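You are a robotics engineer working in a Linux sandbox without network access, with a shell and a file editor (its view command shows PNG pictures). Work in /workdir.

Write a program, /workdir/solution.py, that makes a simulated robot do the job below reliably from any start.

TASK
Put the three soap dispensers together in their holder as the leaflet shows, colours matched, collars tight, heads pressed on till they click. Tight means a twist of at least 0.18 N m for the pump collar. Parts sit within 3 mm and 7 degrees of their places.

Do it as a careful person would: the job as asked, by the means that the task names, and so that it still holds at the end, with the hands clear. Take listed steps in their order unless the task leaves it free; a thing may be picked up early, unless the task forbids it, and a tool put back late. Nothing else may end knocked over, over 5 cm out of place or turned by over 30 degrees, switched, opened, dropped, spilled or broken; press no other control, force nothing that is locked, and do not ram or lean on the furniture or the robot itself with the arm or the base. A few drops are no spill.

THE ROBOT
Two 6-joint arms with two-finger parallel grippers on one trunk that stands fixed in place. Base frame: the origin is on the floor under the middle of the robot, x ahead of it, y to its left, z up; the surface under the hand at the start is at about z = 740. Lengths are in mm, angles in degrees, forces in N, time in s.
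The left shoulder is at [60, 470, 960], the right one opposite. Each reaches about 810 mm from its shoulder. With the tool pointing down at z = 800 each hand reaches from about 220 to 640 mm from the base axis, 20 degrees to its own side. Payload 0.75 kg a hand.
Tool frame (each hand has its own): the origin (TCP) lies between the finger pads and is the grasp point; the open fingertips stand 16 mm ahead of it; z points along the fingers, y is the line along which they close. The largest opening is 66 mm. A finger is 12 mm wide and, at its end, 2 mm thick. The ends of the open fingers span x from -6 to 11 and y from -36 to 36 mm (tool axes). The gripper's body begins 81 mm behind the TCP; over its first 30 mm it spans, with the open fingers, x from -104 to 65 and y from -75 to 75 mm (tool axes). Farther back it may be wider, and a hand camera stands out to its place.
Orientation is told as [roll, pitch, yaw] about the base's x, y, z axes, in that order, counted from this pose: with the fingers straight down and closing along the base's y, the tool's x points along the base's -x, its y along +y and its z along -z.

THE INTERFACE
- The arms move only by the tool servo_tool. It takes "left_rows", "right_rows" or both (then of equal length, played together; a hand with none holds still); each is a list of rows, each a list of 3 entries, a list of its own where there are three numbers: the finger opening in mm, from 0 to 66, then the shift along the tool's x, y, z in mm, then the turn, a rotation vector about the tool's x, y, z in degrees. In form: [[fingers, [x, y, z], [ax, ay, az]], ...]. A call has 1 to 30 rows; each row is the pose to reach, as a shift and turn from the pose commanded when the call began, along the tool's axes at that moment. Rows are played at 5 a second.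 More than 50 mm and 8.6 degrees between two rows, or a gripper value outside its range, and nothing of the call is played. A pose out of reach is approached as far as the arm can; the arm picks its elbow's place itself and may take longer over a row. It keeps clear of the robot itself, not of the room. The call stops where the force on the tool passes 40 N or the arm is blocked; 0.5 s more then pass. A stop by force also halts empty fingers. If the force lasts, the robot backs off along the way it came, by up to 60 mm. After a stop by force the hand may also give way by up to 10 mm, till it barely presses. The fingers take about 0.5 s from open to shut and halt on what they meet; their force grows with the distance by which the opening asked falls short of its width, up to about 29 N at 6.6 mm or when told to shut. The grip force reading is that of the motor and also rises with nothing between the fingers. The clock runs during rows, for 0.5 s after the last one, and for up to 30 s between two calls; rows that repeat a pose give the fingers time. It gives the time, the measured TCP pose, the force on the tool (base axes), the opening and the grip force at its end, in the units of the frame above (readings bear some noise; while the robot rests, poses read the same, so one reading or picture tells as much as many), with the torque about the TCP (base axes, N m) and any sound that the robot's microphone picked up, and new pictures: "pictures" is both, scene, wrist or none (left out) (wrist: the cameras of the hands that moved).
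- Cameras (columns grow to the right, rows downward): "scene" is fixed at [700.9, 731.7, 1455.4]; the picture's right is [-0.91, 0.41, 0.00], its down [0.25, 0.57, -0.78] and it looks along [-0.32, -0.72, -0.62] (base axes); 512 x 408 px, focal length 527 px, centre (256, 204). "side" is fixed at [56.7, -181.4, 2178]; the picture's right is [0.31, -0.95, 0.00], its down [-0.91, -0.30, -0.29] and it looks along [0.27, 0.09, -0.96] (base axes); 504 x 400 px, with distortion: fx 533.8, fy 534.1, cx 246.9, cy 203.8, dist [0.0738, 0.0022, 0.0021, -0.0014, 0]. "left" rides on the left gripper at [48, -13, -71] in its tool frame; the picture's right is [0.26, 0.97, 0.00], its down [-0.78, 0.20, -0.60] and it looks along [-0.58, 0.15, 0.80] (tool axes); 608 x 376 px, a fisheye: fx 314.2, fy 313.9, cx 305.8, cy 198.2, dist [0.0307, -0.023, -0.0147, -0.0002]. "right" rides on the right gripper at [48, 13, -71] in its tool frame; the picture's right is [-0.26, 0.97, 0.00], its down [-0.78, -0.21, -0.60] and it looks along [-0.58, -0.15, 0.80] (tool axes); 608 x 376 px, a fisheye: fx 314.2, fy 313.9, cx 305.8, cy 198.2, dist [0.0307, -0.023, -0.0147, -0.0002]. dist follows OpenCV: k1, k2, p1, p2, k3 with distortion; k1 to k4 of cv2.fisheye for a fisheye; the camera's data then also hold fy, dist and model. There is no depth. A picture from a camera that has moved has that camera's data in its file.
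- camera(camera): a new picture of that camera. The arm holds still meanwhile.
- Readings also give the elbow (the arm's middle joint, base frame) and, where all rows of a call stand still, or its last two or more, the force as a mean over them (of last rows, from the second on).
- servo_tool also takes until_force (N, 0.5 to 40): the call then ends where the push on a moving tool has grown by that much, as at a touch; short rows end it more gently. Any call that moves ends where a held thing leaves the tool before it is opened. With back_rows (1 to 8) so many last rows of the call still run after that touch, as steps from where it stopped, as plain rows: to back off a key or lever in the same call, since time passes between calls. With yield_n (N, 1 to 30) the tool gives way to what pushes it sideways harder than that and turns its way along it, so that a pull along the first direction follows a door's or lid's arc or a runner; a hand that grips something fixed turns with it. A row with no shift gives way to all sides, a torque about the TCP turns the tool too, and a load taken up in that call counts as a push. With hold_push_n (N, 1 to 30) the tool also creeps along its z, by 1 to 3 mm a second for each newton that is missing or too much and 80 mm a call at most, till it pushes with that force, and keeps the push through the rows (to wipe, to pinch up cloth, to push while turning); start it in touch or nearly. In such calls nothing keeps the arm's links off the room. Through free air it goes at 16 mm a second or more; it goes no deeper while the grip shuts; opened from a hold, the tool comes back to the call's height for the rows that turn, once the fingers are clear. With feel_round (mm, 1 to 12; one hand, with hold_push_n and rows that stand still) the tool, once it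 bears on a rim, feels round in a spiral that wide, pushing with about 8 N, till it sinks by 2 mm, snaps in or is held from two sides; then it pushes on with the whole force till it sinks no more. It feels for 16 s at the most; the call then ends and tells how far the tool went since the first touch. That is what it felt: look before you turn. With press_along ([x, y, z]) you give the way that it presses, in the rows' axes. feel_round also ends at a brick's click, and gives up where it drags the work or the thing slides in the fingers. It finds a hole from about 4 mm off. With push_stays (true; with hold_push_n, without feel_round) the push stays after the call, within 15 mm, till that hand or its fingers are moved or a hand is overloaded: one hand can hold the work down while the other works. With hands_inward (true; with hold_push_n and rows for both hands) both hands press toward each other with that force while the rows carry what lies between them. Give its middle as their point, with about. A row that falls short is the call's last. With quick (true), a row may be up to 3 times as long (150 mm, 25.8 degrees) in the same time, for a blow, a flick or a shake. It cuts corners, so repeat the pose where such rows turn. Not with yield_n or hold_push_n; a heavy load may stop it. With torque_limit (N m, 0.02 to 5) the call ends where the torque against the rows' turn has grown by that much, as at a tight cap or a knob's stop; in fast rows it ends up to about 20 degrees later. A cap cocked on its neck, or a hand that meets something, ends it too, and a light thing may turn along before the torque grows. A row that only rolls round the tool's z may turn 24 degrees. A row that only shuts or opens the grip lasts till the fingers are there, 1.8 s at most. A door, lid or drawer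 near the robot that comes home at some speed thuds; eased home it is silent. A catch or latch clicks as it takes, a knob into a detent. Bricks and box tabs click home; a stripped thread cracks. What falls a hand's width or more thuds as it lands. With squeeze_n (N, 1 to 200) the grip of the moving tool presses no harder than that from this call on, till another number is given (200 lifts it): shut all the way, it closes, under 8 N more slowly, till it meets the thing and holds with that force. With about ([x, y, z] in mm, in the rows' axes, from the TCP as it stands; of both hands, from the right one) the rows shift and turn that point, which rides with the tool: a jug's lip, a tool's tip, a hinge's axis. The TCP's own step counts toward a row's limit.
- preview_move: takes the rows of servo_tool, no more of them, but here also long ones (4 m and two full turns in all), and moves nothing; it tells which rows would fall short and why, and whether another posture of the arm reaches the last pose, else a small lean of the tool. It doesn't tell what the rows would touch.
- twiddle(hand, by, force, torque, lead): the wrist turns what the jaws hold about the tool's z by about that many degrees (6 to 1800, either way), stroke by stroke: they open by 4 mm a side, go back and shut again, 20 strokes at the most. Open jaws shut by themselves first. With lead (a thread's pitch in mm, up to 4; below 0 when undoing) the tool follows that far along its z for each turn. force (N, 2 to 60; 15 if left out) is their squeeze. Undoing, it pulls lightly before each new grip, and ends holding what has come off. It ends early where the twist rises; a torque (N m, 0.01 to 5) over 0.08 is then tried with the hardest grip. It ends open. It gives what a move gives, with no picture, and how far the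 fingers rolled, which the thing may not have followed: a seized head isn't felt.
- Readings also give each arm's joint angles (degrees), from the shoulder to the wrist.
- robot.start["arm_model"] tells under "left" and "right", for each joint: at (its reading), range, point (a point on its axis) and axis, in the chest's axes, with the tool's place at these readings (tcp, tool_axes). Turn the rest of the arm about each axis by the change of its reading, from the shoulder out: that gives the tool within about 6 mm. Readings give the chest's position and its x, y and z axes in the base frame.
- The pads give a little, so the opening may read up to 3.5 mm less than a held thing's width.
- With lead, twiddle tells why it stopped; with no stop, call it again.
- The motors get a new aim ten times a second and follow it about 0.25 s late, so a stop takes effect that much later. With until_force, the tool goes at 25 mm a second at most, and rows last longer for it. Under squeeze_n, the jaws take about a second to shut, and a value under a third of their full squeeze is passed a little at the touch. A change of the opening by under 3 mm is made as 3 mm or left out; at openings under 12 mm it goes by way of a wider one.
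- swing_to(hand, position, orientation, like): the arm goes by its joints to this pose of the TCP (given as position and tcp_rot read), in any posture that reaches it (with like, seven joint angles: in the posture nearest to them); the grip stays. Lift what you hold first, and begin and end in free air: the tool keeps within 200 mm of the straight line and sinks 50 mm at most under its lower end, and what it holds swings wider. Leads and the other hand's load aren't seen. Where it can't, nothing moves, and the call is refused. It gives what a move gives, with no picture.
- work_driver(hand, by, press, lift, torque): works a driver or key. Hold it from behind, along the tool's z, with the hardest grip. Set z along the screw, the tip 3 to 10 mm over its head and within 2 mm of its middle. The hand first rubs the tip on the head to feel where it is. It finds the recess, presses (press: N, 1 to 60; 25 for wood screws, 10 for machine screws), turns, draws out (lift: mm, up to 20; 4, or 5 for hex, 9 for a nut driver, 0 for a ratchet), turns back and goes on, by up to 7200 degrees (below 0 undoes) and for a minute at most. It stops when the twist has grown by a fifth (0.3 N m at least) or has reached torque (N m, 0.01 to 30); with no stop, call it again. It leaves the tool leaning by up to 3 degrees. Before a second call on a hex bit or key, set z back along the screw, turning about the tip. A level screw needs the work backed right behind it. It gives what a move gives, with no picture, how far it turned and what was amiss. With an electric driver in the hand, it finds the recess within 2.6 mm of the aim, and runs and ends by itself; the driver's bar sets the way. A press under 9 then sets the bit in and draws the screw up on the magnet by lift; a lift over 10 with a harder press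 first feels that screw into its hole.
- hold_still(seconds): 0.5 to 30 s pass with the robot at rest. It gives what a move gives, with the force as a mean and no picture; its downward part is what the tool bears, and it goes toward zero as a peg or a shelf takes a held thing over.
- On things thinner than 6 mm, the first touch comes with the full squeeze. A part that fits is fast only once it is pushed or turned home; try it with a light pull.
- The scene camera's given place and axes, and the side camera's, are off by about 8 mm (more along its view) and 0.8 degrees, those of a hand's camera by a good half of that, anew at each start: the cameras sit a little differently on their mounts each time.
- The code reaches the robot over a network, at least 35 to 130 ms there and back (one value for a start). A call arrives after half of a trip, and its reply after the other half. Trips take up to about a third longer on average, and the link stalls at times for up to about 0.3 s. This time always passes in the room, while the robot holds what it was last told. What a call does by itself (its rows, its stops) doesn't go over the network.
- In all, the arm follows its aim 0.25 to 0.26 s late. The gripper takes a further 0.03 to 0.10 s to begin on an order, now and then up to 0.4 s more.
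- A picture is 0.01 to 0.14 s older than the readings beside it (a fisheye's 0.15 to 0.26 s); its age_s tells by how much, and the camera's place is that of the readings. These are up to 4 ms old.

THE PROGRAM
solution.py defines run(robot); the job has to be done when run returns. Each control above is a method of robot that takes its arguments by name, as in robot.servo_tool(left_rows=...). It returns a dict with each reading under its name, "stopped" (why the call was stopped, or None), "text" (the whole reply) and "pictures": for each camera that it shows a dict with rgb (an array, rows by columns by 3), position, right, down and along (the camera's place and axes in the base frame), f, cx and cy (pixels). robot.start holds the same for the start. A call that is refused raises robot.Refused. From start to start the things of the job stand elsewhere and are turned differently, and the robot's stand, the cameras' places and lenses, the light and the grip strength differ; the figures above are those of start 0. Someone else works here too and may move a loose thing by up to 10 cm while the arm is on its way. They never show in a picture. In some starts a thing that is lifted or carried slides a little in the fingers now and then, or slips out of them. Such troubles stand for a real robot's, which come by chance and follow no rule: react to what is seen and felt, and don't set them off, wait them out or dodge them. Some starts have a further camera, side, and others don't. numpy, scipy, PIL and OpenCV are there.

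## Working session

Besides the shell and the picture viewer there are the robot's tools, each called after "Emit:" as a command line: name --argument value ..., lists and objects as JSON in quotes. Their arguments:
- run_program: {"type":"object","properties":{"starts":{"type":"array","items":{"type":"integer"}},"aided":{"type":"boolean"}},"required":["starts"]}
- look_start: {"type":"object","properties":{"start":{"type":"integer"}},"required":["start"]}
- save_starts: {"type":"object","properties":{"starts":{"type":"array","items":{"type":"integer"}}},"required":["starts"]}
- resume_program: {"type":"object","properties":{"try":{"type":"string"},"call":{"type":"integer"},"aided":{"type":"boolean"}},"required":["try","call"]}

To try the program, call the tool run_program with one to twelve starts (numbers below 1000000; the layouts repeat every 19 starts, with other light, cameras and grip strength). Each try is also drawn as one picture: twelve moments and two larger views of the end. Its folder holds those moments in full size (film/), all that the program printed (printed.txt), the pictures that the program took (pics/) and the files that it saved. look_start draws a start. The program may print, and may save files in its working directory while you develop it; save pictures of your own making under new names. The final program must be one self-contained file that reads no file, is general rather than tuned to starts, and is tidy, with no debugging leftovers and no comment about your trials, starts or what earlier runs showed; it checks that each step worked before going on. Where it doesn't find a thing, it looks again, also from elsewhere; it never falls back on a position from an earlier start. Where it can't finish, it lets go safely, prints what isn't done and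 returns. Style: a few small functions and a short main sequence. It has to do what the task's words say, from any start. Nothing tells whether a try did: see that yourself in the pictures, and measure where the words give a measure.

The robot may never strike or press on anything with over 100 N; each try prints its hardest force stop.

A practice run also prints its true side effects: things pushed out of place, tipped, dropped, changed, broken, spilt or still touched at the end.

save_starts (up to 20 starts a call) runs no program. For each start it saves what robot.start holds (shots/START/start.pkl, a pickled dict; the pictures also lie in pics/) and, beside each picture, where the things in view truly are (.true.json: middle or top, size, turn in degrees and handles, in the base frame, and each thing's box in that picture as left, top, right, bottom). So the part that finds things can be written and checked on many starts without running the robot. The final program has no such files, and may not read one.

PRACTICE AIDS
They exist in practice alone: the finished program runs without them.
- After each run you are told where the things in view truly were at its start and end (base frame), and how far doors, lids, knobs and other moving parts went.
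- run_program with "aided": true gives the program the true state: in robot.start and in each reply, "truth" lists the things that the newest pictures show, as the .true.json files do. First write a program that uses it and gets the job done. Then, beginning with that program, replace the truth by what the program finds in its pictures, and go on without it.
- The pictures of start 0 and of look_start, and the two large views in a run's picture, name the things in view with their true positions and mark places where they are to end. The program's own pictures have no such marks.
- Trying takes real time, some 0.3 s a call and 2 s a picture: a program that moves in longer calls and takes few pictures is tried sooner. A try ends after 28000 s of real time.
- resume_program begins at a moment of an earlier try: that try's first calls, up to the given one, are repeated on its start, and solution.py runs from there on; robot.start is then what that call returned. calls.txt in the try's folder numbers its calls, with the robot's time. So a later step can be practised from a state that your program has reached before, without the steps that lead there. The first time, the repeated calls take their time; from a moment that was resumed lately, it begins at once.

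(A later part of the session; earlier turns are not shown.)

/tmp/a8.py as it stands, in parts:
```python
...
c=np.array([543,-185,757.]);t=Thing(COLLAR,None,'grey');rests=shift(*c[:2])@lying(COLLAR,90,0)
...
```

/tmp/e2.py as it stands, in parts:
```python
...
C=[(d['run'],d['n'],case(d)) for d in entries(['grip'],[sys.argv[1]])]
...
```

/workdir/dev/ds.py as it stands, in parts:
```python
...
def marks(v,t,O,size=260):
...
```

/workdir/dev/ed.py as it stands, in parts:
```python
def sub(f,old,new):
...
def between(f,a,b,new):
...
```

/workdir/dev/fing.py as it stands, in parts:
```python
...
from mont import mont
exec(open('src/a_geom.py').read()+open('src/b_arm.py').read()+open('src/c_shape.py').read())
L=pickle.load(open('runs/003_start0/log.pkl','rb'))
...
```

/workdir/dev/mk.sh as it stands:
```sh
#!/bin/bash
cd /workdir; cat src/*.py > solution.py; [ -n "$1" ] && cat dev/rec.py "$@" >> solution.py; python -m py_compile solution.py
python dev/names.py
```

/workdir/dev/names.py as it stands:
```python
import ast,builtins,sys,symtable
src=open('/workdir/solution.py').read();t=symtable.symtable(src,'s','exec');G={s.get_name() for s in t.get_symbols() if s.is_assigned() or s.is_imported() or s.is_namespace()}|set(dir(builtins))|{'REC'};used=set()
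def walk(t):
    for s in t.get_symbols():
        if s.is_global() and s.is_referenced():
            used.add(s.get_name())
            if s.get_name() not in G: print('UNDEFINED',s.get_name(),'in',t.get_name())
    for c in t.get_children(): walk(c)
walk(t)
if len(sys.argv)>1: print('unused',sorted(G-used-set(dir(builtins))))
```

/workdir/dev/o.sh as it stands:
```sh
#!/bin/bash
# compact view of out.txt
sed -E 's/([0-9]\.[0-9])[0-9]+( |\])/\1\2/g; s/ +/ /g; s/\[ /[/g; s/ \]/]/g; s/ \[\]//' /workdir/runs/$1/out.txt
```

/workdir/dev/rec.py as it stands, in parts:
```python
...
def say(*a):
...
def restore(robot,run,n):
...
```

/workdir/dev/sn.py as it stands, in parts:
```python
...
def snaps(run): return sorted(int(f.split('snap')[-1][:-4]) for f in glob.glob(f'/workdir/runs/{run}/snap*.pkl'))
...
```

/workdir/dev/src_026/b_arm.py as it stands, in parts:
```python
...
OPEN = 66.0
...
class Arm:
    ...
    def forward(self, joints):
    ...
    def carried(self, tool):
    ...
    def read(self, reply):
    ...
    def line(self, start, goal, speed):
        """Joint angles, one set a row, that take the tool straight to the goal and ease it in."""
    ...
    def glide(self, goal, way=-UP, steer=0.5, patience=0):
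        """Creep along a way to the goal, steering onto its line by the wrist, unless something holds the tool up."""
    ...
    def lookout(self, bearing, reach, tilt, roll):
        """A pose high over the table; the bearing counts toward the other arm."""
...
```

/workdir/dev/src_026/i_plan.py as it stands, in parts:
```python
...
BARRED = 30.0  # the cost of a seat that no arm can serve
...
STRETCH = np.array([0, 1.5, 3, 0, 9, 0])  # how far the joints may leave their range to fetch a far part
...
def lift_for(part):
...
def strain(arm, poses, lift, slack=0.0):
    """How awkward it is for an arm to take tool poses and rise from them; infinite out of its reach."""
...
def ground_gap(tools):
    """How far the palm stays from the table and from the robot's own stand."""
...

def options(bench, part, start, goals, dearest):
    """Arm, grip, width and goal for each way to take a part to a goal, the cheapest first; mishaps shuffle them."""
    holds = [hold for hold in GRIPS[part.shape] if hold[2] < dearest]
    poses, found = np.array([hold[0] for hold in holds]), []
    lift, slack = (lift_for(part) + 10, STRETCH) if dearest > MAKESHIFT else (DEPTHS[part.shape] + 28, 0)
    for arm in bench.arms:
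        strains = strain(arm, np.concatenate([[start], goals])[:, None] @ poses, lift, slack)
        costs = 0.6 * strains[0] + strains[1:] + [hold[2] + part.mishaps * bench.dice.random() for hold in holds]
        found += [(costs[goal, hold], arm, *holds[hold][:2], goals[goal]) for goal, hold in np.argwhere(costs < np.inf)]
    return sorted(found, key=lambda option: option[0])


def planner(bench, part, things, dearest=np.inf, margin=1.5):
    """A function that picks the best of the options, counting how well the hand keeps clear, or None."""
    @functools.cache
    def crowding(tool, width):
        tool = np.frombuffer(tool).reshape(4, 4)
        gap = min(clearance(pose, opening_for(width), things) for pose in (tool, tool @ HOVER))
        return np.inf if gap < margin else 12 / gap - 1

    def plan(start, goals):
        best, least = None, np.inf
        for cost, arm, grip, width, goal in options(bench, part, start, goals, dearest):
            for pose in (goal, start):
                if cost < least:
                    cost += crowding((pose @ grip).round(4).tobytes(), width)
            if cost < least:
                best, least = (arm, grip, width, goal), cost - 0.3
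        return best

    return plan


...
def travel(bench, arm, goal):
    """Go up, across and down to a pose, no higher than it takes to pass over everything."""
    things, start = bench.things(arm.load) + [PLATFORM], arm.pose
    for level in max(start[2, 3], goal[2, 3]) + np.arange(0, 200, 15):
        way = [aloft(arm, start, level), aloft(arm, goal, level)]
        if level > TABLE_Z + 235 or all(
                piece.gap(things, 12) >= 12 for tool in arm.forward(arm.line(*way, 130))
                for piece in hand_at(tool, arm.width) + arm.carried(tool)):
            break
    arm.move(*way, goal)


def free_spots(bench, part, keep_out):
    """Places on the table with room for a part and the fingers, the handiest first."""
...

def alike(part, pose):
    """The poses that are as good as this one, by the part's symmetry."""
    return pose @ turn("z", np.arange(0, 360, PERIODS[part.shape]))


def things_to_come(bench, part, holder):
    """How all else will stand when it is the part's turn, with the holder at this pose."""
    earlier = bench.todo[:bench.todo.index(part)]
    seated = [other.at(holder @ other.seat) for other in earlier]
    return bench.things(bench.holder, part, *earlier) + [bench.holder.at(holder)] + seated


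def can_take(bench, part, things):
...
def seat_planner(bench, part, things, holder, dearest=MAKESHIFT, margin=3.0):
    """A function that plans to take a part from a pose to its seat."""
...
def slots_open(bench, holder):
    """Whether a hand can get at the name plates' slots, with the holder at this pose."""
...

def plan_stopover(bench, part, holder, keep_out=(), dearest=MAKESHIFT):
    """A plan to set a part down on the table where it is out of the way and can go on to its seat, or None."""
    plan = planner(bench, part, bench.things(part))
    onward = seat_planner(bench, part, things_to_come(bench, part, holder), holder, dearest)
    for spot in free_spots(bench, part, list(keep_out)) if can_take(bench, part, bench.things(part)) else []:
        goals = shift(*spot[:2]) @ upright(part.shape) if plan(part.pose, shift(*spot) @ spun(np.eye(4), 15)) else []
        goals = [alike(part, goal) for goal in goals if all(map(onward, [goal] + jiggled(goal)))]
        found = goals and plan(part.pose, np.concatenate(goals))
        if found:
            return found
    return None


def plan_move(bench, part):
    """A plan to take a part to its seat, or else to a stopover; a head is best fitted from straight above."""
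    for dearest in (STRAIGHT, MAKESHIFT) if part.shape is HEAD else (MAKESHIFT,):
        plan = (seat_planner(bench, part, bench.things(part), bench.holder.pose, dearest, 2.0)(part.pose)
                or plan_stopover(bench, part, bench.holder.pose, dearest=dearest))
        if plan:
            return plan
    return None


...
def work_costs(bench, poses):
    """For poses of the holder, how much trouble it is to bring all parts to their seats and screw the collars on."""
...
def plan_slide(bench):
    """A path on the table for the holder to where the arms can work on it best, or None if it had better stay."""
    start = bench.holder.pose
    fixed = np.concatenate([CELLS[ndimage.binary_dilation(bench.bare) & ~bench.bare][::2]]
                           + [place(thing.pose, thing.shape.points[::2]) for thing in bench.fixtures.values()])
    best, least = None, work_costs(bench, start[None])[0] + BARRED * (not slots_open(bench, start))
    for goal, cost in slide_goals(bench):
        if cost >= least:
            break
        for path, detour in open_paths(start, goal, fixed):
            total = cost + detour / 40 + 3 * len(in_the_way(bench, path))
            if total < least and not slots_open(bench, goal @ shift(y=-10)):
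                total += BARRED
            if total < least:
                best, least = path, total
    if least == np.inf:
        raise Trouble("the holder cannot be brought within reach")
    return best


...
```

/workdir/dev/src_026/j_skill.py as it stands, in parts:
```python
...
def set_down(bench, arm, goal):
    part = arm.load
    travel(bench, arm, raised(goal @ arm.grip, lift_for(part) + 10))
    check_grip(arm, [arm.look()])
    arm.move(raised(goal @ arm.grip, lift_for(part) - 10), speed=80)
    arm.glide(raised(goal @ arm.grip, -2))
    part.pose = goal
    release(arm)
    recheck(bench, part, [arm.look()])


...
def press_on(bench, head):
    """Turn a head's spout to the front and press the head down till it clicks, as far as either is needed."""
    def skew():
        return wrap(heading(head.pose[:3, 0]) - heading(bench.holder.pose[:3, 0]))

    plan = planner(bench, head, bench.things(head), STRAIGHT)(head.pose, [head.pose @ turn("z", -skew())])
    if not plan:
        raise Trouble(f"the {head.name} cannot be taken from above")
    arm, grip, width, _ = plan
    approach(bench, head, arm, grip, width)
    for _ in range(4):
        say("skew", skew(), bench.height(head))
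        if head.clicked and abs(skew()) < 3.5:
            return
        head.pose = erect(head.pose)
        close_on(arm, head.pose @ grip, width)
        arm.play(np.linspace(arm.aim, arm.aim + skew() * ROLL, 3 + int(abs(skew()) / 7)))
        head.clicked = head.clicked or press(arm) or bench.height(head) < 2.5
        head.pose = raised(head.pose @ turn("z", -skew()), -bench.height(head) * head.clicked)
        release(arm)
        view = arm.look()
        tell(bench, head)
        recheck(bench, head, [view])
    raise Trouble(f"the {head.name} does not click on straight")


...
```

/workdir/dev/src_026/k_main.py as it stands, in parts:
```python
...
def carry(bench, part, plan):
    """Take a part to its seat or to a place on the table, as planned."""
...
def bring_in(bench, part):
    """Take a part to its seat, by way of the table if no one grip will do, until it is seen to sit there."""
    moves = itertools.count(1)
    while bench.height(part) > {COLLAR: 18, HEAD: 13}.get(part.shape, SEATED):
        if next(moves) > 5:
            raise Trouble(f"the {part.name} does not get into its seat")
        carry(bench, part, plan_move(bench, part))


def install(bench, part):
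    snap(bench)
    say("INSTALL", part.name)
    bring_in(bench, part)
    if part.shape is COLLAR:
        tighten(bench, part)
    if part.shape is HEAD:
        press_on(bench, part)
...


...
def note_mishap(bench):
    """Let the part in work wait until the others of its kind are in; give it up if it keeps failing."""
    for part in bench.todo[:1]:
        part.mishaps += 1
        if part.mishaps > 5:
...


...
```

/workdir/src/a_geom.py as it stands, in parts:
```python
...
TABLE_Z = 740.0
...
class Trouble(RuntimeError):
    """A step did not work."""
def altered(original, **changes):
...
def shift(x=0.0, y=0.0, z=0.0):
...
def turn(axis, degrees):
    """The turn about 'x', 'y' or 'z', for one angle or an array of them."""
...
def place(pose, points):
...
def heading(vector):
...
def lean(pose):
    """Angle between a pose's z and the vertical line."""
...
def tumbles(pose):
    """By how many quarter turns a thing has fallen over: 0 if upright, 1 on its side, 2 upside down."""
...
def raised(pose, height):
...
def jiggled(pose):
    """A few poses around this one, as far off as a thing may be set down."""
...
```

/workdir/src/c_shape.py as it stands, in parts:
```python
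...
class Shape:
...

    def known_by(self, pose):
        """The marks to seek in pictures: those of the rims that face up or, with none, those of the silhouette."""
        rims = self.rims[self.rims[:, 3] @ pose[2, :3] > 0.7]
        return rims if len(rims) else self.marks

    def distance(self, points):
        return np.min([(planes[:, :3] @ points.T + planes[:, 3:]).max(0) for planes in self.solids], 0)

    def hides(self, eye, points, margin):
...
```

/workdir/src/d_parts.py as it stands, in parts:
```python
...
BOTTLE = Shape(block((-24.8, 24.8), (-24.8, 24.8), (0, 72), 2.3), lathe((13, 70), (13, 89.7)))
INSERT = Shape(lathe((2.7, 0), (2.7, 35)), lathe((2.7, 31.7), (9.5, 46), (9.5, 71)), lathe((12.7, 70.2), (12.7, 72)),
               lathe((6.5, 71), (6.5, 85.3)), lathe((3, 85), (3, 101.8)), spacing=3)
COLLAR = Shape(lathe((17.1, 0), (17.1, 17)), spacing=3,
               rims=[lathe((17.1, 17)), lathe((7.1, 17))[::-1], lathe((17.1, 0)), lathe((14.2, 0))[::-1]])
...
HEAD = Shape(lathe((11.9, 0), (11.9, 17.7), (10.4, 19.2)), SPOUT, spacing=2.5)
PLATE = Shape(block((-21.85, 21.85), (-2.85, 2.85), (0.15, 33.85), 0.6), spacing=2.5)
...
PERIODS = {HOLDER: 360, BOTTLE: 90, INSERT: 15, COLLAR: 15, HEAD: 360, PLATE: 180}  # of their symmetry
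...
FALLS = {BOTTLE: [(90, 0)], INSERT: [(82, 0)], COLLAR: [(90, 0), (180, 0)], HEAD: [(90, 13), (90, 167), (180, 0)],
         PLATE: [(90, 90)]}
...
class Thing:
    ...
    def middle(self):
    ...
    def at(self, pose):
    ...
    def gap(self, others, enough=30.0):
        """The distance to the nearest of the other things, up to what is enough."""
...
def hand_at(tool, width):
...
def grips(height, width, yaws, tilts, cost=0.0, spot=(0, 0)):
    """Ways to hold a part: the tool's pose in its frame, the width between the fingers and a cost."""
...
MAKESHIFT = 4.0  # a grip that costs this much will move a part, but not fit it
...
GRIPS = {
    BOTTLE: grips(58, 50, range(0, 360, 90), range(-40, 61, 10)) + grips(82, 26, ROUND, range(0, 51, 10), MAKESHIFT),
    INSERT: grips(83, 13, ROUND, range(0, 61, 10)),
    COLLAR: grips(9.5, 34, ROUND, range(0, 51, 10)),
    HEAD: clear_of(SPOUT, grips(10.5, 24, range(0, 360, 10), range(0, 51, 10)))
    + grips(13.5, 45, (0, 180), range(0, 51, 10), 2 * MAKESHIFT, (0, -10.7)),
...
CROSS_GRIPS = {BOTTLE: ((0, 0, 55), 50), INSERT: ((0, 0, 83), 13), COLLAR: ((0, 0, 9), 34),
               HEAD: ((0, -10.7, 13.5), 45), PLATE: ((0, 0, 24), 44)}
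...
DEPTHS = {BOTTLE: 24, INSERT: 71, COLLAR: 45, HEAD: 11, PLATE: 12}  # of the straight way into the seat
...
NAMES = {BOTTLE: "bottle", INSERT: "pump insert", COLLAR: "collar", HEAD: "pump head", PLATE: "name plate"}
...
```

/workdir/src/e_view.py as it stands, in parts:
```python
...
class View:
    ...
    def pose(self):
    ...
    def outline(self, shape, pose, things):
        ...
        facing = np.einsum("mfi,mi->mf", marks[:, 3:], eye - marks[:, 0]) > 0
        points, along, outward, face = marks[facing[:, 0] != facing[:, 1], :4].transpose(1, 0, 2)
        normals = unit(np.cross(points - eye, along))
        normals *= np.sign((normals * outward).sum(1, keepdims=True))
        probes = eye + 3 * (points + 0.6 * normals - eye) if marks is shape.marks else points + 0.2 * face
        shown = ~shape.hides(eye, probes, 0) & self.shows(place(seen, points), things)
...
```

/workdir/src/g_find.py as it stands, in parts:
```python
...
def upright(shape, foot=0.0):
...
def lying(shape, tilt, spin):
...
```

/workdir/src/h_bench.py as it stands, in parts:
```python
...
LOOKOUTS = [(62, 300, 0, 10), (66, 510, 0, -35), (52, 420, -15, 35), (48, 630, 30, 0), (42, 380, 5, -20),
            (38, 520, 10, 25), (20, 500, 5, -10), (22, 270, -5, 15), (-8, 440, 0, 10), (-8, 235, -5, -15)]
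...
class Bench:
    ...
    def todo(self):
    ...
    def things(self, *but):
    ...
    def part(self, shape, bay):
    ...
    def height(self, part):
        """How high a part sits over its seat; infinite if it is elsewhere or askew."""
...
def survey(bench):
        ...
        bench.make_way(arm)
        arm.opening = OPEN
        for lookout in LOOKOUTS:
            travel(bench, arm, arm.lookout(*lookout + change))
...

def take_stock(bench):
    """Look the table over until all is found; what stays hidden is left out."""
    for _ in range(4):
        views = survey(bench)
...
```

View /workdir/v/a.png

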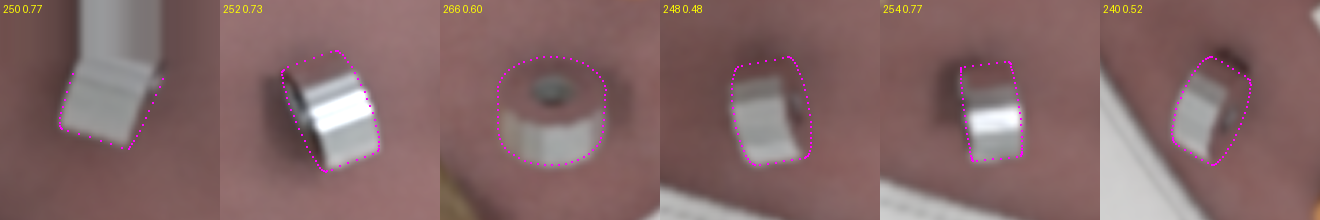

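```bash
cd /workdir; cat > /tmp/ed2.py <<'EOF'
exec(open('/workdir/dev/ed.py').read())
between('c_shape.py','    def known_by','    def distance','''    def known_by(self, pose):
        """The marks to seek in pictures: the silhouette; if there are rims, those that face up, or the upper half."""
        if not len(self.rims):
            return self.marks
        rims = self.rims[self.rims[:, 3] @ pose[2, :3] > 0.7]
        return rims if len(rims) else self.marks[self.marks[:, 2] @ pose[2, :3] > 0.2]

''')
sub('e_view.py','''        points, along, outward, face = marks[facing[:, 0] != facing[:, 1], :4].transpose(1, 0, 2)''','''        points, along, outward, face, other_face = marks[facing[:, 0] != facing[:, 1]].transpose(1, 0, 2)''')
sub('e_view.py','if marks is shape.marks else','if other_face.any() else')
between('i_plan.py','def options(','def planner(','''def holds_for(shape, pose):
    """The ways to hold a part; on a fallen one the fingers close level and across its axis."""
    if not tumbles(pose):
        return GRIPS[shape]
    point, width = CROSS_GRIPS[shape]
    *spot, height = place(pose, point)
    axis, step = (2, 180) if tumbles(pose) == 1 else (0, min(3 * PERIODS[shape], 180))
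    yaws = heading(pose[:3, axis]) + np.arange(0, 360, step)
    holds = grips(max(height, TABLE_Z + 7), width, yaws, range(-40, 51, 10), MAKESHIFT * (shape is not INSERT), spot)
    return [(inv(pose) @ tool, width, cost) for tool, _, cost in holds]


def options(bench, part, start, goals, dearest):
    """Arm, grip, width and goal for each way to take a part to a goal, the cheapest first; mishaps shuffle them."""
    holds = [hold for hold in holds_for(part.shape, start) if hold[2] < dearest]
    lift, slack = (lift_for(part) + 10, STRETCH) if dearest > MAKESHIFT else (DEPTHS[part.shape] + 28, 0)
    tools, found = np.concatenate([[start], goals])[:, None] @ np.reshape([hold[0] for hold in holds], (-1, 4, 4)), []
    level = (abs(tools[1:, :, 2, 1]) < 0.25) & (tools[1:, :, 2, 2] < -0.4)
    for arm in bench.arms:
        strains = strain(arm, tools, lift, slack)
        costs = 0.6 * strains[0] + strains[1:] + [hold[2] + part.mishaps * bench.dice.random() for hold in holds]
        found += [(costs[goal, hold], arm, *holds[hold][:2], goals[goal])
                  for goal, hold in np.argwhere(level & (costs < np.inf))]
    return sorted(found, key=lambda option: option[0])


''')
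sub('i_plan.py','''        return np.inf if gap < margin else 12 / gap - 1
''','''        return np.inf if gap < margin - 2 * min(part.mishaps, 3) else 12 / max(gap, 1) - min(gap, 1)
''')
between('i_plan.py','def alike(','def things_to_come','''def alike(part, poses):
    """The poses that are as good as these, by the part's symmetry."""
    return (np.reshape(poses, (-1, 1, 4, 4)) @ turn("z", np.arange(0, 360, PERIODS[part.shape]))).reshape(-1, 4, 4)


''')
between('i_plan.py','def plan_stopover(','def plan_move','''def stages(part):
    """The ways to rest a part on the table, from upright down to how it lies now, a quarter turn apart."""
    falls = [lying(part.shape, *fall) for fall in FALLS[part.shape]]
    on_side = np.concatenate([rests for rests in falls if tumbles(rests[0]) == 1])
    return [on_side] if part.shape is INSERT else [upright(part.shape), on_side, falls[-1]][:tumbles(part.pose) + 1]


def plan_stopover(bench, part, holder, keep_out=(), dearest=MAKESHIFT):
    """A plan to set a part down on the table where it is out of the way and can go on to its seat, or None.

    A fallen part that cannot be stood up at once is laid down so that it can be given a quarter turn next.
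    """
    plan = planner(bench, part, bench.things(part))
    to_seat = seat_planner(bench, part, things_to_come(bench, part, holder), holder, dearest)
    spots = free_spots(bench, part, list(keep_out)) if can_take(bench, part, bench.things(part)) else []

    def leads_on(pose, better):
        if better is not None:
            return plan(pose, alike(part, shift(*pose[:2, 3].round(-1)) @ better))
        return tumbles(pose) < tumbles(part.pose) or to_seat(pose)

    for (better, rests), spot in itertools.product(itertools.pairwise([None] + stages(part)), spots):
        goals = shift(*spot[:2]) @ rests
        if plan(part.pose, alike(part, goals)):
            goals = [goal for goal in goals if all(leads_on(pose, better) for pose in [goal] + jiggled(goal))]
            if found := plan(part.pose, alike(part, goals)):
                return found
    return None


''')
sub('i_plan.py','''    best, least = None, work_costs(bench, start[None])[0] + BARRED * (not slots_open(bench, start))
''','''    here, *around = work_costs(bench, np.array([start] + jiggled(start)))
    best, least = None, min(here, np.mean(around)) + BARRED * (not slots_open(bench, start))
''')
sub('i_plan.py','''        if level > TABLE_Z + 235 or all(
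                piece.gap(things, 12) >= 12 for tool in arm.forward(arm.line(*way, 130))
                for piece in hand_at(tool, arm.width) + arm.carried(tool)):
            break
''','''        tools = arm.forward(arm.line(*way, 130))
        gaps = (piece.gap(things, 12) for tool in tools for piece in hand_at(tool, arm.width) + arm.carried(tool))
        if level > TABLE_Z + 235 or ground_gap(tools).min() >= 12 and all(gap >= 12 for gap in gaps):
            break
''')
sub('h_bench.py','''        arm.opening = OPEN
''','''        arm.opening, arm.load = OPEN, None
''')
sub('j_skill.py','''    arm.glide(raised(goal @ arm.grip, -2))
''','''    arm.glide(raised(goal @ arm.grip, -2))
    say("set", (arm.pose - goal @ arm.grip)[:3, 3], tumbles(goal))
    if (arm.pose - goal @ arm.grip)[2, 3] > 12:
        raise Trouble(f"something is in the way of the {part.name}")
''')
sub('k_main.py','''    if not plan:
        raise Trouble(f"there is no way''','''    bench.in_work = part
    if not plan:
        raise Trouble(f"there is no way''')
sub('k_main.py','''    say("INSTALL", part.name)
''','''    say("INSTALL", part.name)
    bench.in_work = part
''')
sub('k_main.py','''    take_stock(bench)
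''','''    take_stock(bench)
    bench.in_work = None
''')
sub('k_main.py','''    for part in bench.todo[:1]:
        part.mishaps += 1''','''    if part := bench.in_work:
        part.mishaps += 1''')
sub('k_main.py','if next(moves) > 5','if next(moves) > 6')
EOF
python /tmp/ed2.py; python /tmp/a8.py | head -1; python /tmp/a6.py | tail -1; cat dev/t_plan.py | head -30
cat > dev/t_fall.py <<'EOF'
"""python dev/t_fall.py SEED N : plans for fallen parts, from snapshots of run 026"""
exec(open('/workdir/dev/pv.py').read())
rng=np.random.default_rng(int(sys.argv[1]));runs=[os.path.basename(r) for r in sorted(glob.glob('/workdir/runs/026_*'))]
K=[(s,f) for s in FALLS for f in FALLS[s]]
for k in range(int(sys.argv[2])):
    shape,fall=K[k%len(K)];R=rng.choice(runs);C=[B for n in snaps(R) if (B:=restore(None,R,n)).todo[0].shape is shape and B.height(B.todo[0])==np.inf];B=C[rng.integers(len(C))];p=B.todo[0];p.mishaps=1
    while 1:
        u=rng.random();c=u*p.middle+(1-u)*B.holder.middle+rng.normal(0,50,3);P=shift(*c[:2])@turn('z',rng.uniform(0,360))@lying(shape,*fall)[0]
        if p.at(P).gap(B.things(p))>1 and c[0]>260: break
    p.pose=P;out=[];t=time.time();g=p.gap(B.things(p))
    for _ in range(7):
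        pl=plan_move(B,p)
        if not pl and p.mishaps<3: p.mishaps=3;out.append('m');continue
        if not pl: out.append('NONE'+('' if can_take(B,p,B.things(p)) else ' untakeable'));break
        l0=lean(p.pose@pl[1]);p.pose=pl[3];out.append(f'{pl[0].side[0]}{l0:.0f}/{lean(pl[3]@pl[1]):.0f}>{tumbles(p.pose)}')
        if B.height(p)<5: break
    print(NAMES[shape],fall,c[:2].round(),round(g),*out,round(time.time()-t),'s',flush=True)
EOF
(timeout 500 python dev/t_fall.py 1 16 > /tmp/o1 2>&1 & timeout 500 python dev/t_fall.py 2 16 > /tmp/o2 2>&1; wait); cat /tmp/o1 /tmp/o2
```

```text
0.9455782312925171 [ 542.37 -185.38  757.19] -55.36512865027459
[ 542.65 -185.3   757.27] 1 [0.94 0.68 0.68 0.94]
exec(open('dev/t_map.py').read())
import time,json
def truth_bench(s):
    st=pickle.load(open(f'shots/{s}/start.pkl','rb'));B=Bench(NS(start=st));T={}
    for f in glob.glob(f'shots/{s}/pics/*.true.json'):
        for t in json.load(open(f))['things']: T[tuple(t['centre'])]=t
    T=list(T.values())
    for p in [B.holder]+B.parts:
        t=next((t for t in T if p.name.split(' (')[0] in t['name'] and (p.colour in('white','grey') or p.colour in t['name'])),None)
        if t is None: print('   missing',p.name);continue
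        T.remove(t);p.pose=shift(*t['centre'][:2],t['foot_top_z'][0])@turn('z',t['yaw'])@shift(y=10.7*(p.shape is HEAD))
    B.parts=[p for p in B.parts if p.pose is not None]
    B.fixtures=[carrier(RACK,[p for p in B.parts if p.shape is INSERT]),carrier(STAND,[p for p in B.parts if p.shape is PLATE])];B.fixtures={f.shape:f for f in B.fixtures}
    B.bare=(CELLS[...,0]>222)&~((CELLS[...,0]>680)&(abs(CELLS[...,1]+60)<200))&(abs(CELLS[...,1])<640)
    return B
for s in map(str,sys.argv[1:]) if len(sys.argv)>1 else range(19):
    B=first(s)[0] if '_' in str(s) else truth_bench(s);t=time.time();out=[]
    try:
        g,way=plan_slide(B);print(s,twist(B.holder.pose)[[0,1,5]].round(),twist(g)[[0,1,5]].round(),len(way),end=' ')
        for p in way: p.pose=plan_stopover(B,p,g,[B.holder.at(x) for x in sliding(B.holder.pose,g,np.linspace(0,1,10))])[3]
        B.holder.pose=g
        g2,w2=plan_slide(B);out+=['AGAIN']*(not np.allclose(g,g2))+['BLOCKED '+p.name for p in B.parts if not can_take(B,p,things_to_come(B,p,g))]
        for p in B.parts:
            pl=planner(B,p,B.things(p),MAKESHIFT)(p.pose,alike(p,g@p.seat));o=''
            if not pl: pl=plan_stopover(B,p,g);p.pose=pl[3];o=f'{pl[0].side[0]}{lean(pl[1]):.0f}>';pl=planner(B,p,B.things(p),MAKESHIFT)(p.pose,alike(p,g@p.seat))
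            out.append(o+(f'{pl[0].side[0]}{lean(pl[1]):.0f}' if pl else 'FAIL'));p.pose=g@p.seat
    except Trouble as e: out.append(str(e))
    print(*out,round(time.time()-t),'s',flush=True)
bottle (90, 0) [472.   6.] 18 l30/60>0 r10/10>0 0 s
pump insert (82, 0) [ 522. -235.] 10 r0/0>1 r20/62>0 2 s
collar (90, 0) [ 542. -210.] 2 m r20/20>1 r50/40>0 r0/0>0 6 s
collar (180, 0) [ 344. -304.] 30 r40/50>1 r40/50>0 r0/0>0 20 s
pump head (90, 13) [ 439. -281.] 30 r10/10>1 r40/50>0 r0/0>0 47 s
pump head (90, 167) [ 285. -302.] 30 r50/40>0 r40/40>0 l0/0>0 4 s
pump head (180, 0) [408.   9.] 7 m NONE untakeable 0 s
name plate (90, 90) [428. 120.] 13 l10/10>1 l30/60>0 l0/0>0 r30/30>0 7 s
bottle (90, 0) [328. -56.] 26 r30/60>0 r0/0>0 0 s
pump insert (82, 0) [ 474. -169.] 2 m NONE untakeable 1 s
collar (90, 0) [ 426. -229.] 13 r10/10>1 r40/50>0 r10/10>0 15 s
collar (180, 0) [ 500. -130.] 30 r40/50>1 r50/40>0 r0/0>0 57 s
pump head (90, 13) [476. -51.] 30 l40/50>0 l0/0>0 l50/50>0 r0/0>0 75 s
pump head (90, 167) [ 308. -316.] 30 r10/10>1 r40/50>0 r0/0>0 56 s
pump head (180, 0) [436.  24.] 30 l40/51>1 l40/50>0 r20/20>0 r0/0>0 70 s
name plate (90, 90) [383. -16.] 6 l30/60>0 l25/25>0 0 s
bottle (90, 0) [ 341. -222.] 3 r10/10>1 r30/60>0 r10/10>0 16 s
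pump insert (82, 0) [ 483. -112.] 3 m NONE untakeable 0 s
collar (90, 0) [306. 161.] 30 l10/10>1 l50/40>0 l10/10>0 26 s
collar (180, 0) [ 412. -209.] 30 r30/60>1 r50/40>0 r0/0>0 73 s
pump head (90, 13) [ 286. -178.] 30 r10/10>1 r40/50>0 r30/30>0 l0/0>0 28 s
pump head (90, 167) [ 333. -218.] 30 r0/0>1 r40/50>0 r0/0>0 52 s
pump head (180, 0) [ 414. -395.] 30 r0/0>2 r40/51>1 r40/50>0 r0/0>0 65 s
name plate (90, 90) [416. 156.] 7 l0/0>1 l30/60>0 l10/10>0 r30/30>0 6 s
bottle (90, 0) [427. 395.] 18 l30/60>0 l10/10>0 0 s
pump insert (82, 0) [ 487. -229.] 9 m r10/10>1 r20/62>0 2 s
collar (90, 0) [ 598. -246.] 30 r0/0>1 r50/40>0 r0/0>0 32 s
collar (180, 0) [ 330. -344.] 30 r50/40>1 r50/40>0 r0/0>0 17 s
pump head (90, 13) [ 530. -286.] 30 r20/20>1 r40/50>0 r0/0>0 16 s
pump head (90, 167) [ 393. -281.] 30 r0/0>1 r40/50>0 r40/40>0 l0/0>0 38 s
pump head (180, 0) [ 541. -194.] 30 r10/10>2 r40/51>1 r40/50>0 r0/0>0 91 s
name plate (90, 90) [512.  64.] 30 m NONE untakeable 0 s
```

```bash
cd /workdir; cat > dev/x_med.py <<'EOF'

_install=install;_todo={(BOTTLE,'green'):1,(INSERT,'green'):1,(COLLAR,'green'):1,(COLLAR,'blue'):2,(HEAD,'green'):1,(HEAD,'blue'):2,(PLATE,'green'):1}
def install(bench,part):
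    n=_todo.pop((part.shape,part.bay),0);rng=np.random.default_rng(int(abs(part.middle[1])*100));old=part.pose
    for k in range(1,n+1):
        R=np.concatenate([lying(part.shape,*f) for f in FALLS[part.shape] if round(f[0]/90)==k]);plan=planner(bench,part,bench.things(part));found=None
        for spot in free_spots(bench,altered(part,shape=BOTTLE),[])[::3][:40]:
            if found:=plan(part.pose,alike(part,shift(*spot[:2])@R[rng.permutation(len(R))[:8]])): break
        if not found: say('MEDDLE failed',part.name);break
        say('MEDDLE',part.name,k);carry(bench,part,found)
    if n:
        bench.in_work=part;travel(bench,found[0],found[0].lookout(*LOOKOUTS[-1])) if found else 0;part.pose=old;raise Trouble('meddled')
    _install(bench,part)
EOF
dev/mk.sh dev/x_med.py; (python dev/t_mock.py 270 3 0 1 2 3 4 5 6 7 8 9 > /tmp/o1 2>&1 & python dev/t_mock.py 270 3 10 11 12 13 14 15 16 17 18 > /tmp/o2 2>&1; wait); cat /tmp/o1 /tmp/o2
```

```text
0 S-89[370 -40 -80] co he he pl | 1236 33 s
1 S77[ 370 -260  80][-40 40] co bo bo pl pl pl | 1328 19 s
2 S-93[370 -40 -80] he he pl pl | 1222 50 s
3 S-171[370 -40 -90][40 0] co he he pl pl | 1283 25 s
4 S-95[370 -40 -80][ 0 40] co he co he pl pl | 1322 18 s
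5 S-2[ 415 -160  0] co he bo pl pl pl | 1273 12 s
6 S-119[ 370 -120 -100] bo pl | 1126 8 s
7 S-79[ 370 -120 -80] bo he pl pl | 1178 9 s
8 S-105[ 385 -140 -90] bo pl pl pl | 1172 10 s
9 S-89[370 -40 -80] co he he he pl pl pl | 1331 20 s
10 S-91[370 -40 -80] bo co he pl | 1227 15 s
11 S-113[ 370 -20 -110][-40  0] he he he | 1202 34 s
12 S-88[370 -40 -90] bo co he he he pl pl | 1344 19 s
13 S98[370 -40 -90][120 -40] bo co he pl | 1292 19 s
14 S-83[355 -40 -90][ 0 40] co he bo he he he pl pl | 1368 21 s
15 S174[370 -40 -90][40 0] bo co he he he pl | 1304 42 s
16 S-16[ 400 -140  0] pl pl pl | 1181 9 s
17 S-54[370 -40 -80] bo he pl | 1187 16 s
18 S121[ 415 -160 -160][40 0] he he bo bo he | 1258 10 s
```

Emit:
run_program --starts '[103,106,110,114,120,121]' --aided true

```text
start 103: the program ran to its end; ended at 3058 s after 1709 calls; force stops 0; side effects: none; picture: runs/030_start103/film.png
truly, at the start (base frame, mm): cream holder middle [415.0, -134.0, 757.0], turned -105.0 degrees; orange bottle middle [579.0, -143.0, 785.0], turned 111.0 degrees; pump insert middle [460.0, -321.0, 803.0], turned 87.0 degrees; orange name plate middle [269.0, -19.0, 761.0], turned -97.0 degrees; green bottle middle [525.0, 88.0, 785.0], turned -89.0 degrees; pump insert middle [458.0, -366.0, 803.0], turned 87.0 degrees; green name plate middle [285.0, 112.0, 761.0], turned -97.0 degrees; blue bottle middle [481.0, 325.0, 785.0], turned 134.0 degrees; pump insert middle [456.0, -411.0, 803.0], turned 87.0 degrees; blue name plate middle [277.0, 46.0, 761.0], turned -97.0 degrees; pump collar middle [452.0, -476.0, 748.0], turned -90.0 degrees; orange pump head middle [307.0, -411.0, 749.0], turned -80.0 degrees; pump collar middle [291.0, -229.0, 748.0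], turned 26.0 degrees; green pump head middle [573.0, -296.0, 749.0], turned 27.0 degrees; pump collar middle [664.0, -384.0, 748.0], turned 5.0 degrees; blue pump head middle [361.0, -472.0, 749.0], turned 135.0 degrees
truly, at the end (base frame, mm): cream holder middle [379.0, -43.0, 757.0], turned -92.0 degrees; orange bottle middle [395.0, 37.0, 795.0], turned 177.0 degrees; pump insert middle [393.0, -44.0, 821.0], turned -89.0 degrees; orange name plate middle [343.0, 38.0, 767.0], turned -92.0 degrees; green bottle middle [393.0, -44.0, 795.0], turned 179.0 degrees; pump insert middle [395.0, 36.0, 821.0], turned 134.0 degrees; green name plate middle [341.0, -42.0, 767.0], turned 88.0 degrees; blue bottle middle [391.0, -124.0, 795.0], turned 90.0 degrees; pump insert middle [391.0, -123.0, 821.0], turned 112.0 degrees; blue name plate middle [339.0, -122.0, 767.0], turned 88.0 degrees; pump collar middle [391.0, -124.0, 837.0], turned -5.0 degrees; orange pump head middle [384.0, 37.0, 872.0], turned -91.0 degrees; pump collar middle [393.0, -44.0, 837.0], turned 102.0 degrees; green pump head middle [382.0, -44.0, 871.0], turned -92.0 degrees; pump collar middle [395.0, 37.0, 837.0], turned 57.0 degrees; blue pump head middle [379.0, -123.0, 871.0], turned -92.0 degrees
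Trouble: meddled.
Trouble: meddled.
Trouble: meddled.
Trouble: the collar (blue) is not where it should be.
Trouble: meddled.
Trouble: meddled.
Trouble: meddled.
Not done: nothing

start 106: the program ran to its end; ended at 3004 s after 1719 calls; force stops 0; side effects: none; picture: runs/030_start106/film.png
truly, at the start (base frame, mm): cream holder middle [509.0, 85.0, 757.0], turned -112.0 degrees; orange bottle middle [426.0, 293.0, 785.0], turned -143.0 degrees; pump insert middle [466.0, -143.0, 803.0], turned 106.0 degrees; orange name plate middle [298.0, 131.0, 761.0], turned -99.0 degrees; green bottle middle [507.0, 383.0, 785.0], turned 62.0 degrees; pump insert middle [479.0, -186.0, 803.0], turned 106.0 degrees; green name plate middle [319.0, 261.0, 761.0], turned -99.0 degrees; blue bottle middle [298.0, 455.0, 785.0], turned -12.0 degrees; pump insert middle [491.0, -230.0, 803.0], turned 106.0 degrees; blue name plate middle [308.0, 196.0, 761.0], turned -99.0 degrees; pump collar middle [347.0, -274.0, 748.0], turned -29.0 degrees; orange pump head middle [278.0, -259.0, 749.0], turned -154.0 degrees; pump collar middle [271.0, -161.0, 748.0], turned 21.0 degrees; green pump head middle [369.0, -177.0, 749.0], turned -123.0 degrees; pump collar middle [577.0, -169.0, 748.0], turned 28.0 degrees; blue pump head middle [690.0, -285.0, 749.0], turned 24.0 degrees
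truly, at the end (base frame, mm): cream holder middle [365.0, -21.0, 757.0], turned -112.0 degrees; orange bottle middle [407.0, 49.0, 795.0], turned -110.0 degrees; pump insert middle [378.0, -26.0, 821.0], turned 126.0 degrees; orange name plate middle [359.0, 68.0, 767.0], turned -111.0 degrees; green bottle middle [378.0, -26.0, 795.0], turned 158.0 degrees; pump insert middle [349.0, -100.0, 821.0], turned 138.0 degrees; green name plate middle [330.0, -7.0, 767.0], turned 68.0 degrees; blue bottle middle [349.0, -100.0, 795.0], turned 158.0 degrees; blue name plate middle [300.0, -81.0, 767.0], turned 69.0 degrees; pump collar middle [349.0, -100.0, 837.0], turned 21.0 degrees; orange pump head middle [398.0, 53.0, 871.0], turned -112.0 degrees; pump collar middle [378.0, -26.0, 837.0], turned 47.0 degrees; green pump head middle [368.0, -22.0, 872.0], turned -112.0 degrees; pump collar middle [407.0, 49.0, 837.0], turned -30.0 degrees; blue pump head middle [339.0, -96.0, 872.0], turned -111.0 degrees; sign stand middle [305.0, 196.0, 746.0], turned -99.0 degrees
Trouble: meddled.
Trouble: meddled.
Trouble: there is no way to move the collar (orange).
Trouble: meddled.
Trouble: the collar (blue) is not where it should be.
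Trouble: meddled.
Trouble: meddled.
Trouble: meddled.
Not done: nothing

start 110: the program ran to its end; ended at 5317 s after 3506 calls; force stops 0; side effects: none; picture: runs/030_start110/film.png
truly, at the start (base frame, mm): cream holder middle [433.0, 74.0, 757.0], turned 174.0 degrees; orange bottle middle [516.0, 388.0, 785.0], turned -10.0 degrees; pump insert middle [505.0, -181.0, 803.0], turned 73.0 degrees; orange name plate middle [385.0, 192.0, 761.0], turned -89.0 degrees; green bottle middle [573.0, 230.0, 785.0], turned 79.0 degrees; pump insert middle [492.0, -224.0, 803.0], turned 73.0 degrees; green name plate middle [383.0, 324.0, 761.0], turned -89.0 degrees; blue bottle middle [330.0, -41.0, 785.0], turned 14.0 degrees; pump insert middle [478.0, -267.0, 803.0], turned 73.0 degrees; blue name plate middle [384.0, 258.0, 761.0], turned -89.0 degrees; pump collar middle [621.0, 51.0, 748.0], turned 3.0 degrees; orange pump head middle [375.0, -210.0, 749.0], turned -136.0 degrees; pump collar middle [393.0, -112.0, 748.0], turned -119.0 degrees; green pump head middle [411.0, -31.0, 749.0], turned -112.0 degrees; pump collar middle [616.0, -68.0, 748.0], turned -62.0 degrees; blue pump head middle [626.0, -293.0, 749.0], turned -46.0 degrees
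truly, at the end (base frame, mm): cream holder middle [367.0, -38.0, 757.0], turned -77.0 degrees; orange bottle middle [363.0, 44.0, 795.0], turned -77.0 degrees; pump insert middle [380.0, -36.0, 821.0], turned -81.0 degrees; orange name plate middle [312.0, 31.0, 767.0], turned -77.0 degrees; green bottle middle [380.0, -36.0, 795.0], turned 13.0 degrees; pump insert middle [363.0, 43.0, 821.0], turned 103.0 degrees; green name plate middle [330.0, -47.0, 767.0], turned 103.0 degrees; blue bottle middle [398.0, -113.0, 795.0], turned 101.0 degrees; pump insert middle [399.0, -113.0, 821.0], turned -178.0 degrees; blue name plate middle [348.0, -124.0, 767.0], turned -78.0 degrees; pump collar middle [380.0, -36.0, 837.0], turned 13.0 degrees; orange pump head middle [353.0, 41.0, 871.0], turned -78.0 degrees; pump collar middle [363.0, 44.0, 837.0], turned -109.0 degrees; green pump head middle [369.0, -39.0, 872.0], turned -76.0 degrees; pump collar middle [400.0, -113.0, 851.0], turned -108.0 degrees; blue pump head middle [626.0, -293.0, 749.0], turned -46.0 degrees
Trouble: the bottle (orange) is not where it should be.
Trouble: meddled.
Trouble: meddled.
Trouble: meddled.
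Trouble: meddled.
Trouble: the collar (blue) does not get tight.
Trouble: the collar (blue) does not get tight.
Trouble: the collar (blue) does not get tight.
Trouble: the collar (blue) does not get tight.
Trouble: the collar (blue) does not get tight.
Trouble: meddled.
Trouble: the left arm stopped: out of reach.
Trouble: meddled.
Not done: collar (blue), pump head (blue)

start 114: the program ran to its end; ended at 3339 s after 1837 calls; force stops 0; side effects: none; picture: runs/030_start114/film.png
truly, at the start (base frame, mm): cream holder middle [421.0, -77.0, 757.0], turned -88.0 degrees; orange bottle middle [386.0, 387.0, 785.0], turned -75.0 degrees; pump insert middle [461.0, -263.0, 803.0], turned 88.0 degrees; orange name plate middle [356.0, 175.0, 761.0], turned -75.0 degrees; green bottle middle [435.0, 238.0, 785.0], turned -67.0 degrees; pump insert middle [460.0, -308.0, 803.0], turned 88.0 degrees; green name plate middle [321.0, 303.0, 761.0], turned -75.0 degrees; blue bottle middle [565.0, -64.0, 785.0], turned 1.0 degrees; pump insert middle [458.0, -353.0, 803.0], turned 88.0 degrees; blue name plate middle [339.0, 239.0, 761.0], turned -75.0 degrees; pump collar middle [311.0, -64.0, 748.0], turned -111.0 degrees; orange pump head middle [298.0, -193.0, 749.0], turned 143.0 degrees; pump collar middle [658.0, -378.0, 748.0], turned 178.0 degrees; green pump head middle [307.0, 66.0, 749.0], turned 112.0 degrees; pump collar middle [595.0, -268.0, 748.0], turned -99.0 degrees; blue pump head middle [309.0, -311.0, 749.0], turned -146.0 degrees
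truly, at the end (base frame, mm): cream holder middle [373.0, -36.0, 757.0], turned -81.0 degrees; orange bottle middle [374.0, 46.0, 795.0], turned -171.0 degrees; orange name plate middle [323.0, 37.0, 767.0], turned -81.0 degrees; green bottle middle [387.0, -33.0, 795.0], turned 9.0 degrees; green name plate middle [335.0, -42.0, 767.0], turned -80.0 degrees; blue bottle middle [399.0, -113.0, 795.0], turned 9.0 degrees; pump insert middle [399.0, -113.0, 821.0], turned 127.0 degrees; blue name plate middle [348.0, -120.0, 767.0], turned 99.0 degrees; pump collar middle [374.0, 46.0, 837.0], turned -143.0 degrees; orange pump head middle [363.0, 44.0, 872.0], turned -81.0 degrees; pump collar middle [399.0, -113.0, 837.0], turned 59.0 degrees; green pump head middle [376.0, -36.0, 872.0], turned -80.0 degrees; pump collar middle [387.0, -33.0, 837.0], turned -101.0 degrees; blue pump head middle [389.0, -115.0, 872.0], turned -81.0 degrees; pump stand middle [459.0, -309.0, 781.0], turned -93.0 degrees; sign stand middle [334.0, 242.0, 746.0], turned -75.0 degrees
Trouble: meddled.
Trouble: meddled.
Trouble: meddled.
Trouble: meddled.
Trouble: the collar (green) is not seen in the fingers.
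Trouble: meddled.
Trouble: meddled.
Trouble: meddled.
Not done: nothing

start 120: the program ran to its end; ended at 2344 s after 1333 calls; force stops 0; side effects: ds rinse on the floor; picture: runs/030_start120/film.png
truly, at the start (base frame, mm): cream holder middle [509.0, -95.0, 757.0], turned -119.0 degrees; orange bottle middle [477.0, 108.0, 785.0], turned 19.0 degrees; pump insert middle [563.0, -287.0, 803.0], turned 87.0 degrees; orange name plate middle [346.0, 113.0, 761.0], turned -77.0 degrees; green bottle middle [418.0, 368.0, 785.0], turned 10.0 degrees; pump insert middle [560.0, -332.0, 803.0], turned 87.0 degrees; green name plate middle [316.0, 242.0, 761.0], turned -77.0 degrees; blue bottle middle [550.0, 203.0, 785.0], turned -172.0 degrees; pump insert middle [557.0, -377.0, 803.0], turned 87.0 degrees; blue name plate middle [331.0, 177.0, 761.0], turned -77.0 degrees; pump collar middle [454.0, -411.0, 748.0], turned 128.0 degrees; orange pump head middle [366.0, -298.0, 749.0], turned -137.0 degrees; pump collar middle [392.0, -504.0, 748.0], turned -27.0 degrees; green pump head middle [400.0, -424.0, 749.0], turned 173.0 degrees; pump collar middle [469.0, -508.0, 748.0], turned -119.0 degrees; blue pump head middle [395.0, -360.0, 749.0], turned 87.0 degrees
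truly, at the end (base frame, mm): cream holder middle [421.0, -154.0, 757.0], turned -160.0 degrees; orange bottle middle [501.0, -139.0, 795.0], turned 20.0 degrees; pump insert middle [501.0, -139.0, 821.0], turned 104.0 degrees; orange name plate middle [484.0, -91.0, 767.0], turned 20.0 degrees; green bottle middle [-82.0, 371.0, 25.0], turned 105.0 degrees; pump insert middle [350.0, -196.0, 821.0], turned 122.0 degrees; green name plate middle [408.0, -119.0, 767.0], turned 20.0 degrees; blue bottle middle [350.0, -196.0, 795.0], turned -160.0 degrees; pump insert middle [558.0, -378.0, 803.0], turned 86.0 degrees; blue name plate middle [333.0, -146.0, 767.0], turned 20.0 degrees; pump collar middle [350.0, -196.0, 837.0], turned -164.0 degrees; orange pump head middle [497.0, -129.0, 872.0], turned -160.0 degrees; pump collar middle [501.0, -139.0, 837.0], turned 7.0 degrees; green pump head middle [400.0, -424.0, 749.0], turned 173.0 degrees; pump collar middle [469.0, -508.0, 748.0], turned -119.0 degrees; blue pump head middle [347.0, -185.0, 871.0], turned -160.0 degrees
Trouble: meddled.
Trouble: the left arm stopped: out of reach.
Trouble: out of the left arm's reach.
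The bottle (green) is not found.
Trouble: meddled.
Trouble: meddled.
Trouble: meddled.
Not done: bottle (green), pump insert (green), collar (green), pump head (green)

start 121: the program ran to its end; ended at 2839 s after 1634 calls; force stops 0; side effects: none; picture: runs/030_start121/film.png
truly, at the start (base frame, mm): cream holder middle [347.0, -103.0, 757.0], turned -79.0 degrees; orange bottle middle [411.0, 340.0, 785.0], turned 54.0 degrees; pump insert middle [478.0, -346.0, 803.0], turned 96.0 degrees; orange name plate middle [426.0, 117.0, 761.0], turned -112.0 degrees; green bottle middle [543.0, -38.0, 785.0], turned -13.0 degrees; pump insert middle [482.0, -391.0, 803.0], turned 96.0 degrees; green name plate middle [475.0, 240.0, 761.0], turned -112.0 degrees; blue bottle middle [571.0, 128.0, 785.0], turned 34.0 degrees; pump insert middle [487.0, -435.0, 803.0], turned 96.0 degrees; blue name plate middle [450.0, 178.0, 761.0], turned -112.0 degrees; pump collar middle [506.0, -246.0, 748.0], turned -45.0 degrees; orange pump head middle [431.0, -525.0, 749.0], turned 91.0 degrees; pump collar middle [277.0, -464.0, 748.0], turned 99.0 degrees; green pump head middle [396.0, -302.0, 749.0], turned -31.0 degrees; pump collar middle [518.0, -125.0, 748.0], turned 109.0 degrees; blue pump head middle [593.0, -229.0, 749.0], turned -22.0 degrees
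truly, at the end (base frame, mm): cream holder middle [363.0, -118.0, 757.0], turned -79.0 degrees; orange bottle middle [362.0, -37.0, 795.0], turned 12.0 degrees; pump insert middle [376.0, -115.0, 821.0], turned -21.0 degrees; orange name plate middle [310.0, -48.0, 767.0], turned -78.0 degrees; green bottle middle [376.0, -116.0, 795.0], turned 101.0 degrees; pump insert middle [362.0, -37.0, 821.0], turned 135.0 degrees; green name plate middle [326.0, -125.0, 767.0], turned -79.0 degrees; blue bottle middle [392.0, -194.0, 795.0], turned 12.0 degrees; pump insert middle [392.0, -193.0, 821.0], turned 140.0 degrees; blue name plate middle [341.0, -203.0, 767.0], turned -79.0 degrees; pump collar middle [376.0, -116.0, 837.0], turned -39.0 degrees; orange pump head middle [351.0, -40.0, 872.0], turned -78.0 degrees; pump collar middle [392.0, -194.0, 837.0], turned -68.0 degrees; green pump head middle [366.0, -117.0, 872.0], turned -80.0 degrees; pump collar middle [362.0, -37.0, 837.0], turned 127.0 degrees; blue pump head middle [381.0, -196.0, 871.0], turned -78.0 degrees
Trouble: meddled.
Trouble: meddled.
Trouble: meddled.
Trouble: meddled.
Trouble: meddled.
Trouble: meddled.
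Trouble: meddled.
Not done: nothing
```

```bash
cd /workdir
dev/o.sh 030_start120 | grep -v -e ' g ' -e glided -e track | grep -A22 "TROUBLE meddled" | head -24 | cut -c1-150; dev/o.sh 030_start110 | grep -v -e ' g ' -e glided -e track | grep -B8 -A6 "out of reach" | cut -c1-150
```

```text
[175 316] TROUBLE meddled 
[215 413] fallen bottle (green) (90, 0) 0.9 0.68
[215 413] MISSING
[215 413] INSTALL bottle (blue)
[218 424] recheck bottle (blue) [1.9 -1.7 0.4 0. 0. -0.2]
[228 436] grasp left 39.9 [-0.6 1.2 1.2 -0.2 -0.1 -0.1] 49.0
[233 446] grip [0.3 0.2 -0.4 0.3 -0.2 -0.3] 0.88
[233 446] recheck holder [-2.2 1.1 -0.2 -0. 0.1 -0.]
[246 460] rim [0.7 -0.2 22.8]
[259 473] down [0.8 -1.8 -0.3] [1.4 -2.4 9.5]
[263 479] TRUE blue bottle [81.3 13.8 55.] [750.0, 840.0] 0.0 0
[263 479] recheck bottle (blue) [-1.2 -2.1 -0.4 -0. 0. -0.4]
[263 479] INSTALL bottle (green)
[263 479] ASIDE bottle (green) [380. -60. 740. -0. -0. -120.]
[266 487] recheck bottle (green) [-0.1 0. -1.8 -0.9 0. 0.]
[277 499] grasp left 30.0 [-0.2 0.3 1.2 0.2 -0.5 -0.8] 49.4
[280 508] grip [-0.7 0.2 -0.2 0.4 37.3 0.2] 0.83
[281 510] TROUBLE the left arm stopped: out of reach 
[281 510] TROUBLE out of the left arm's reach 
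[324 619] fallen bottle (green) (90, 0) 0.6 0.68
[324 619] MISSING ['bottle (green)']
[364 719] fallen bottle (green) (90, 0) 0.6 0.68
[364 719] MISSING ['bottle (green)']
--
[3006 4475] fallen pump head (green) (180, 0) 0.8 1.0
[3006 4475] MISSING
[3006 4475] INSTALL pump head (green)
[3006 4475] ASIDE pump head (green) [460. 200. 740. -0. -0. -135.]
[3008 4486] recheck pump head (green) [0.7 1.4 0.7 0.8 -0.1 -0.]
[3017 4497] grasp left 40.0 [0.4 1.2 2. -0.3 0.3 -0.1] 44.8
[3021 4511] grip [0.8 1. 1.6 0.3 5.2 -1.2] 0.81
[3034 4525] set [1.1 -0.2 -0.8] 0
[3037 4529] TROUBLE the left arm stopped: out of reach 
[3079 4636] fallen pump head (green) (90, 13) 0.7 1.0
[3079 4636] fallen pump head (green) (90, 167) 0.7 1.0
[3079 4636] fallen pump head (green) (180, 0) 0.8 1.0
[3079 4636] MISSING
[3079 4636] INSTALL pump head (green)
[3082 4662] recheck pump head (green) [0.1 -0.2 0. 0. -0. 0.5]
```

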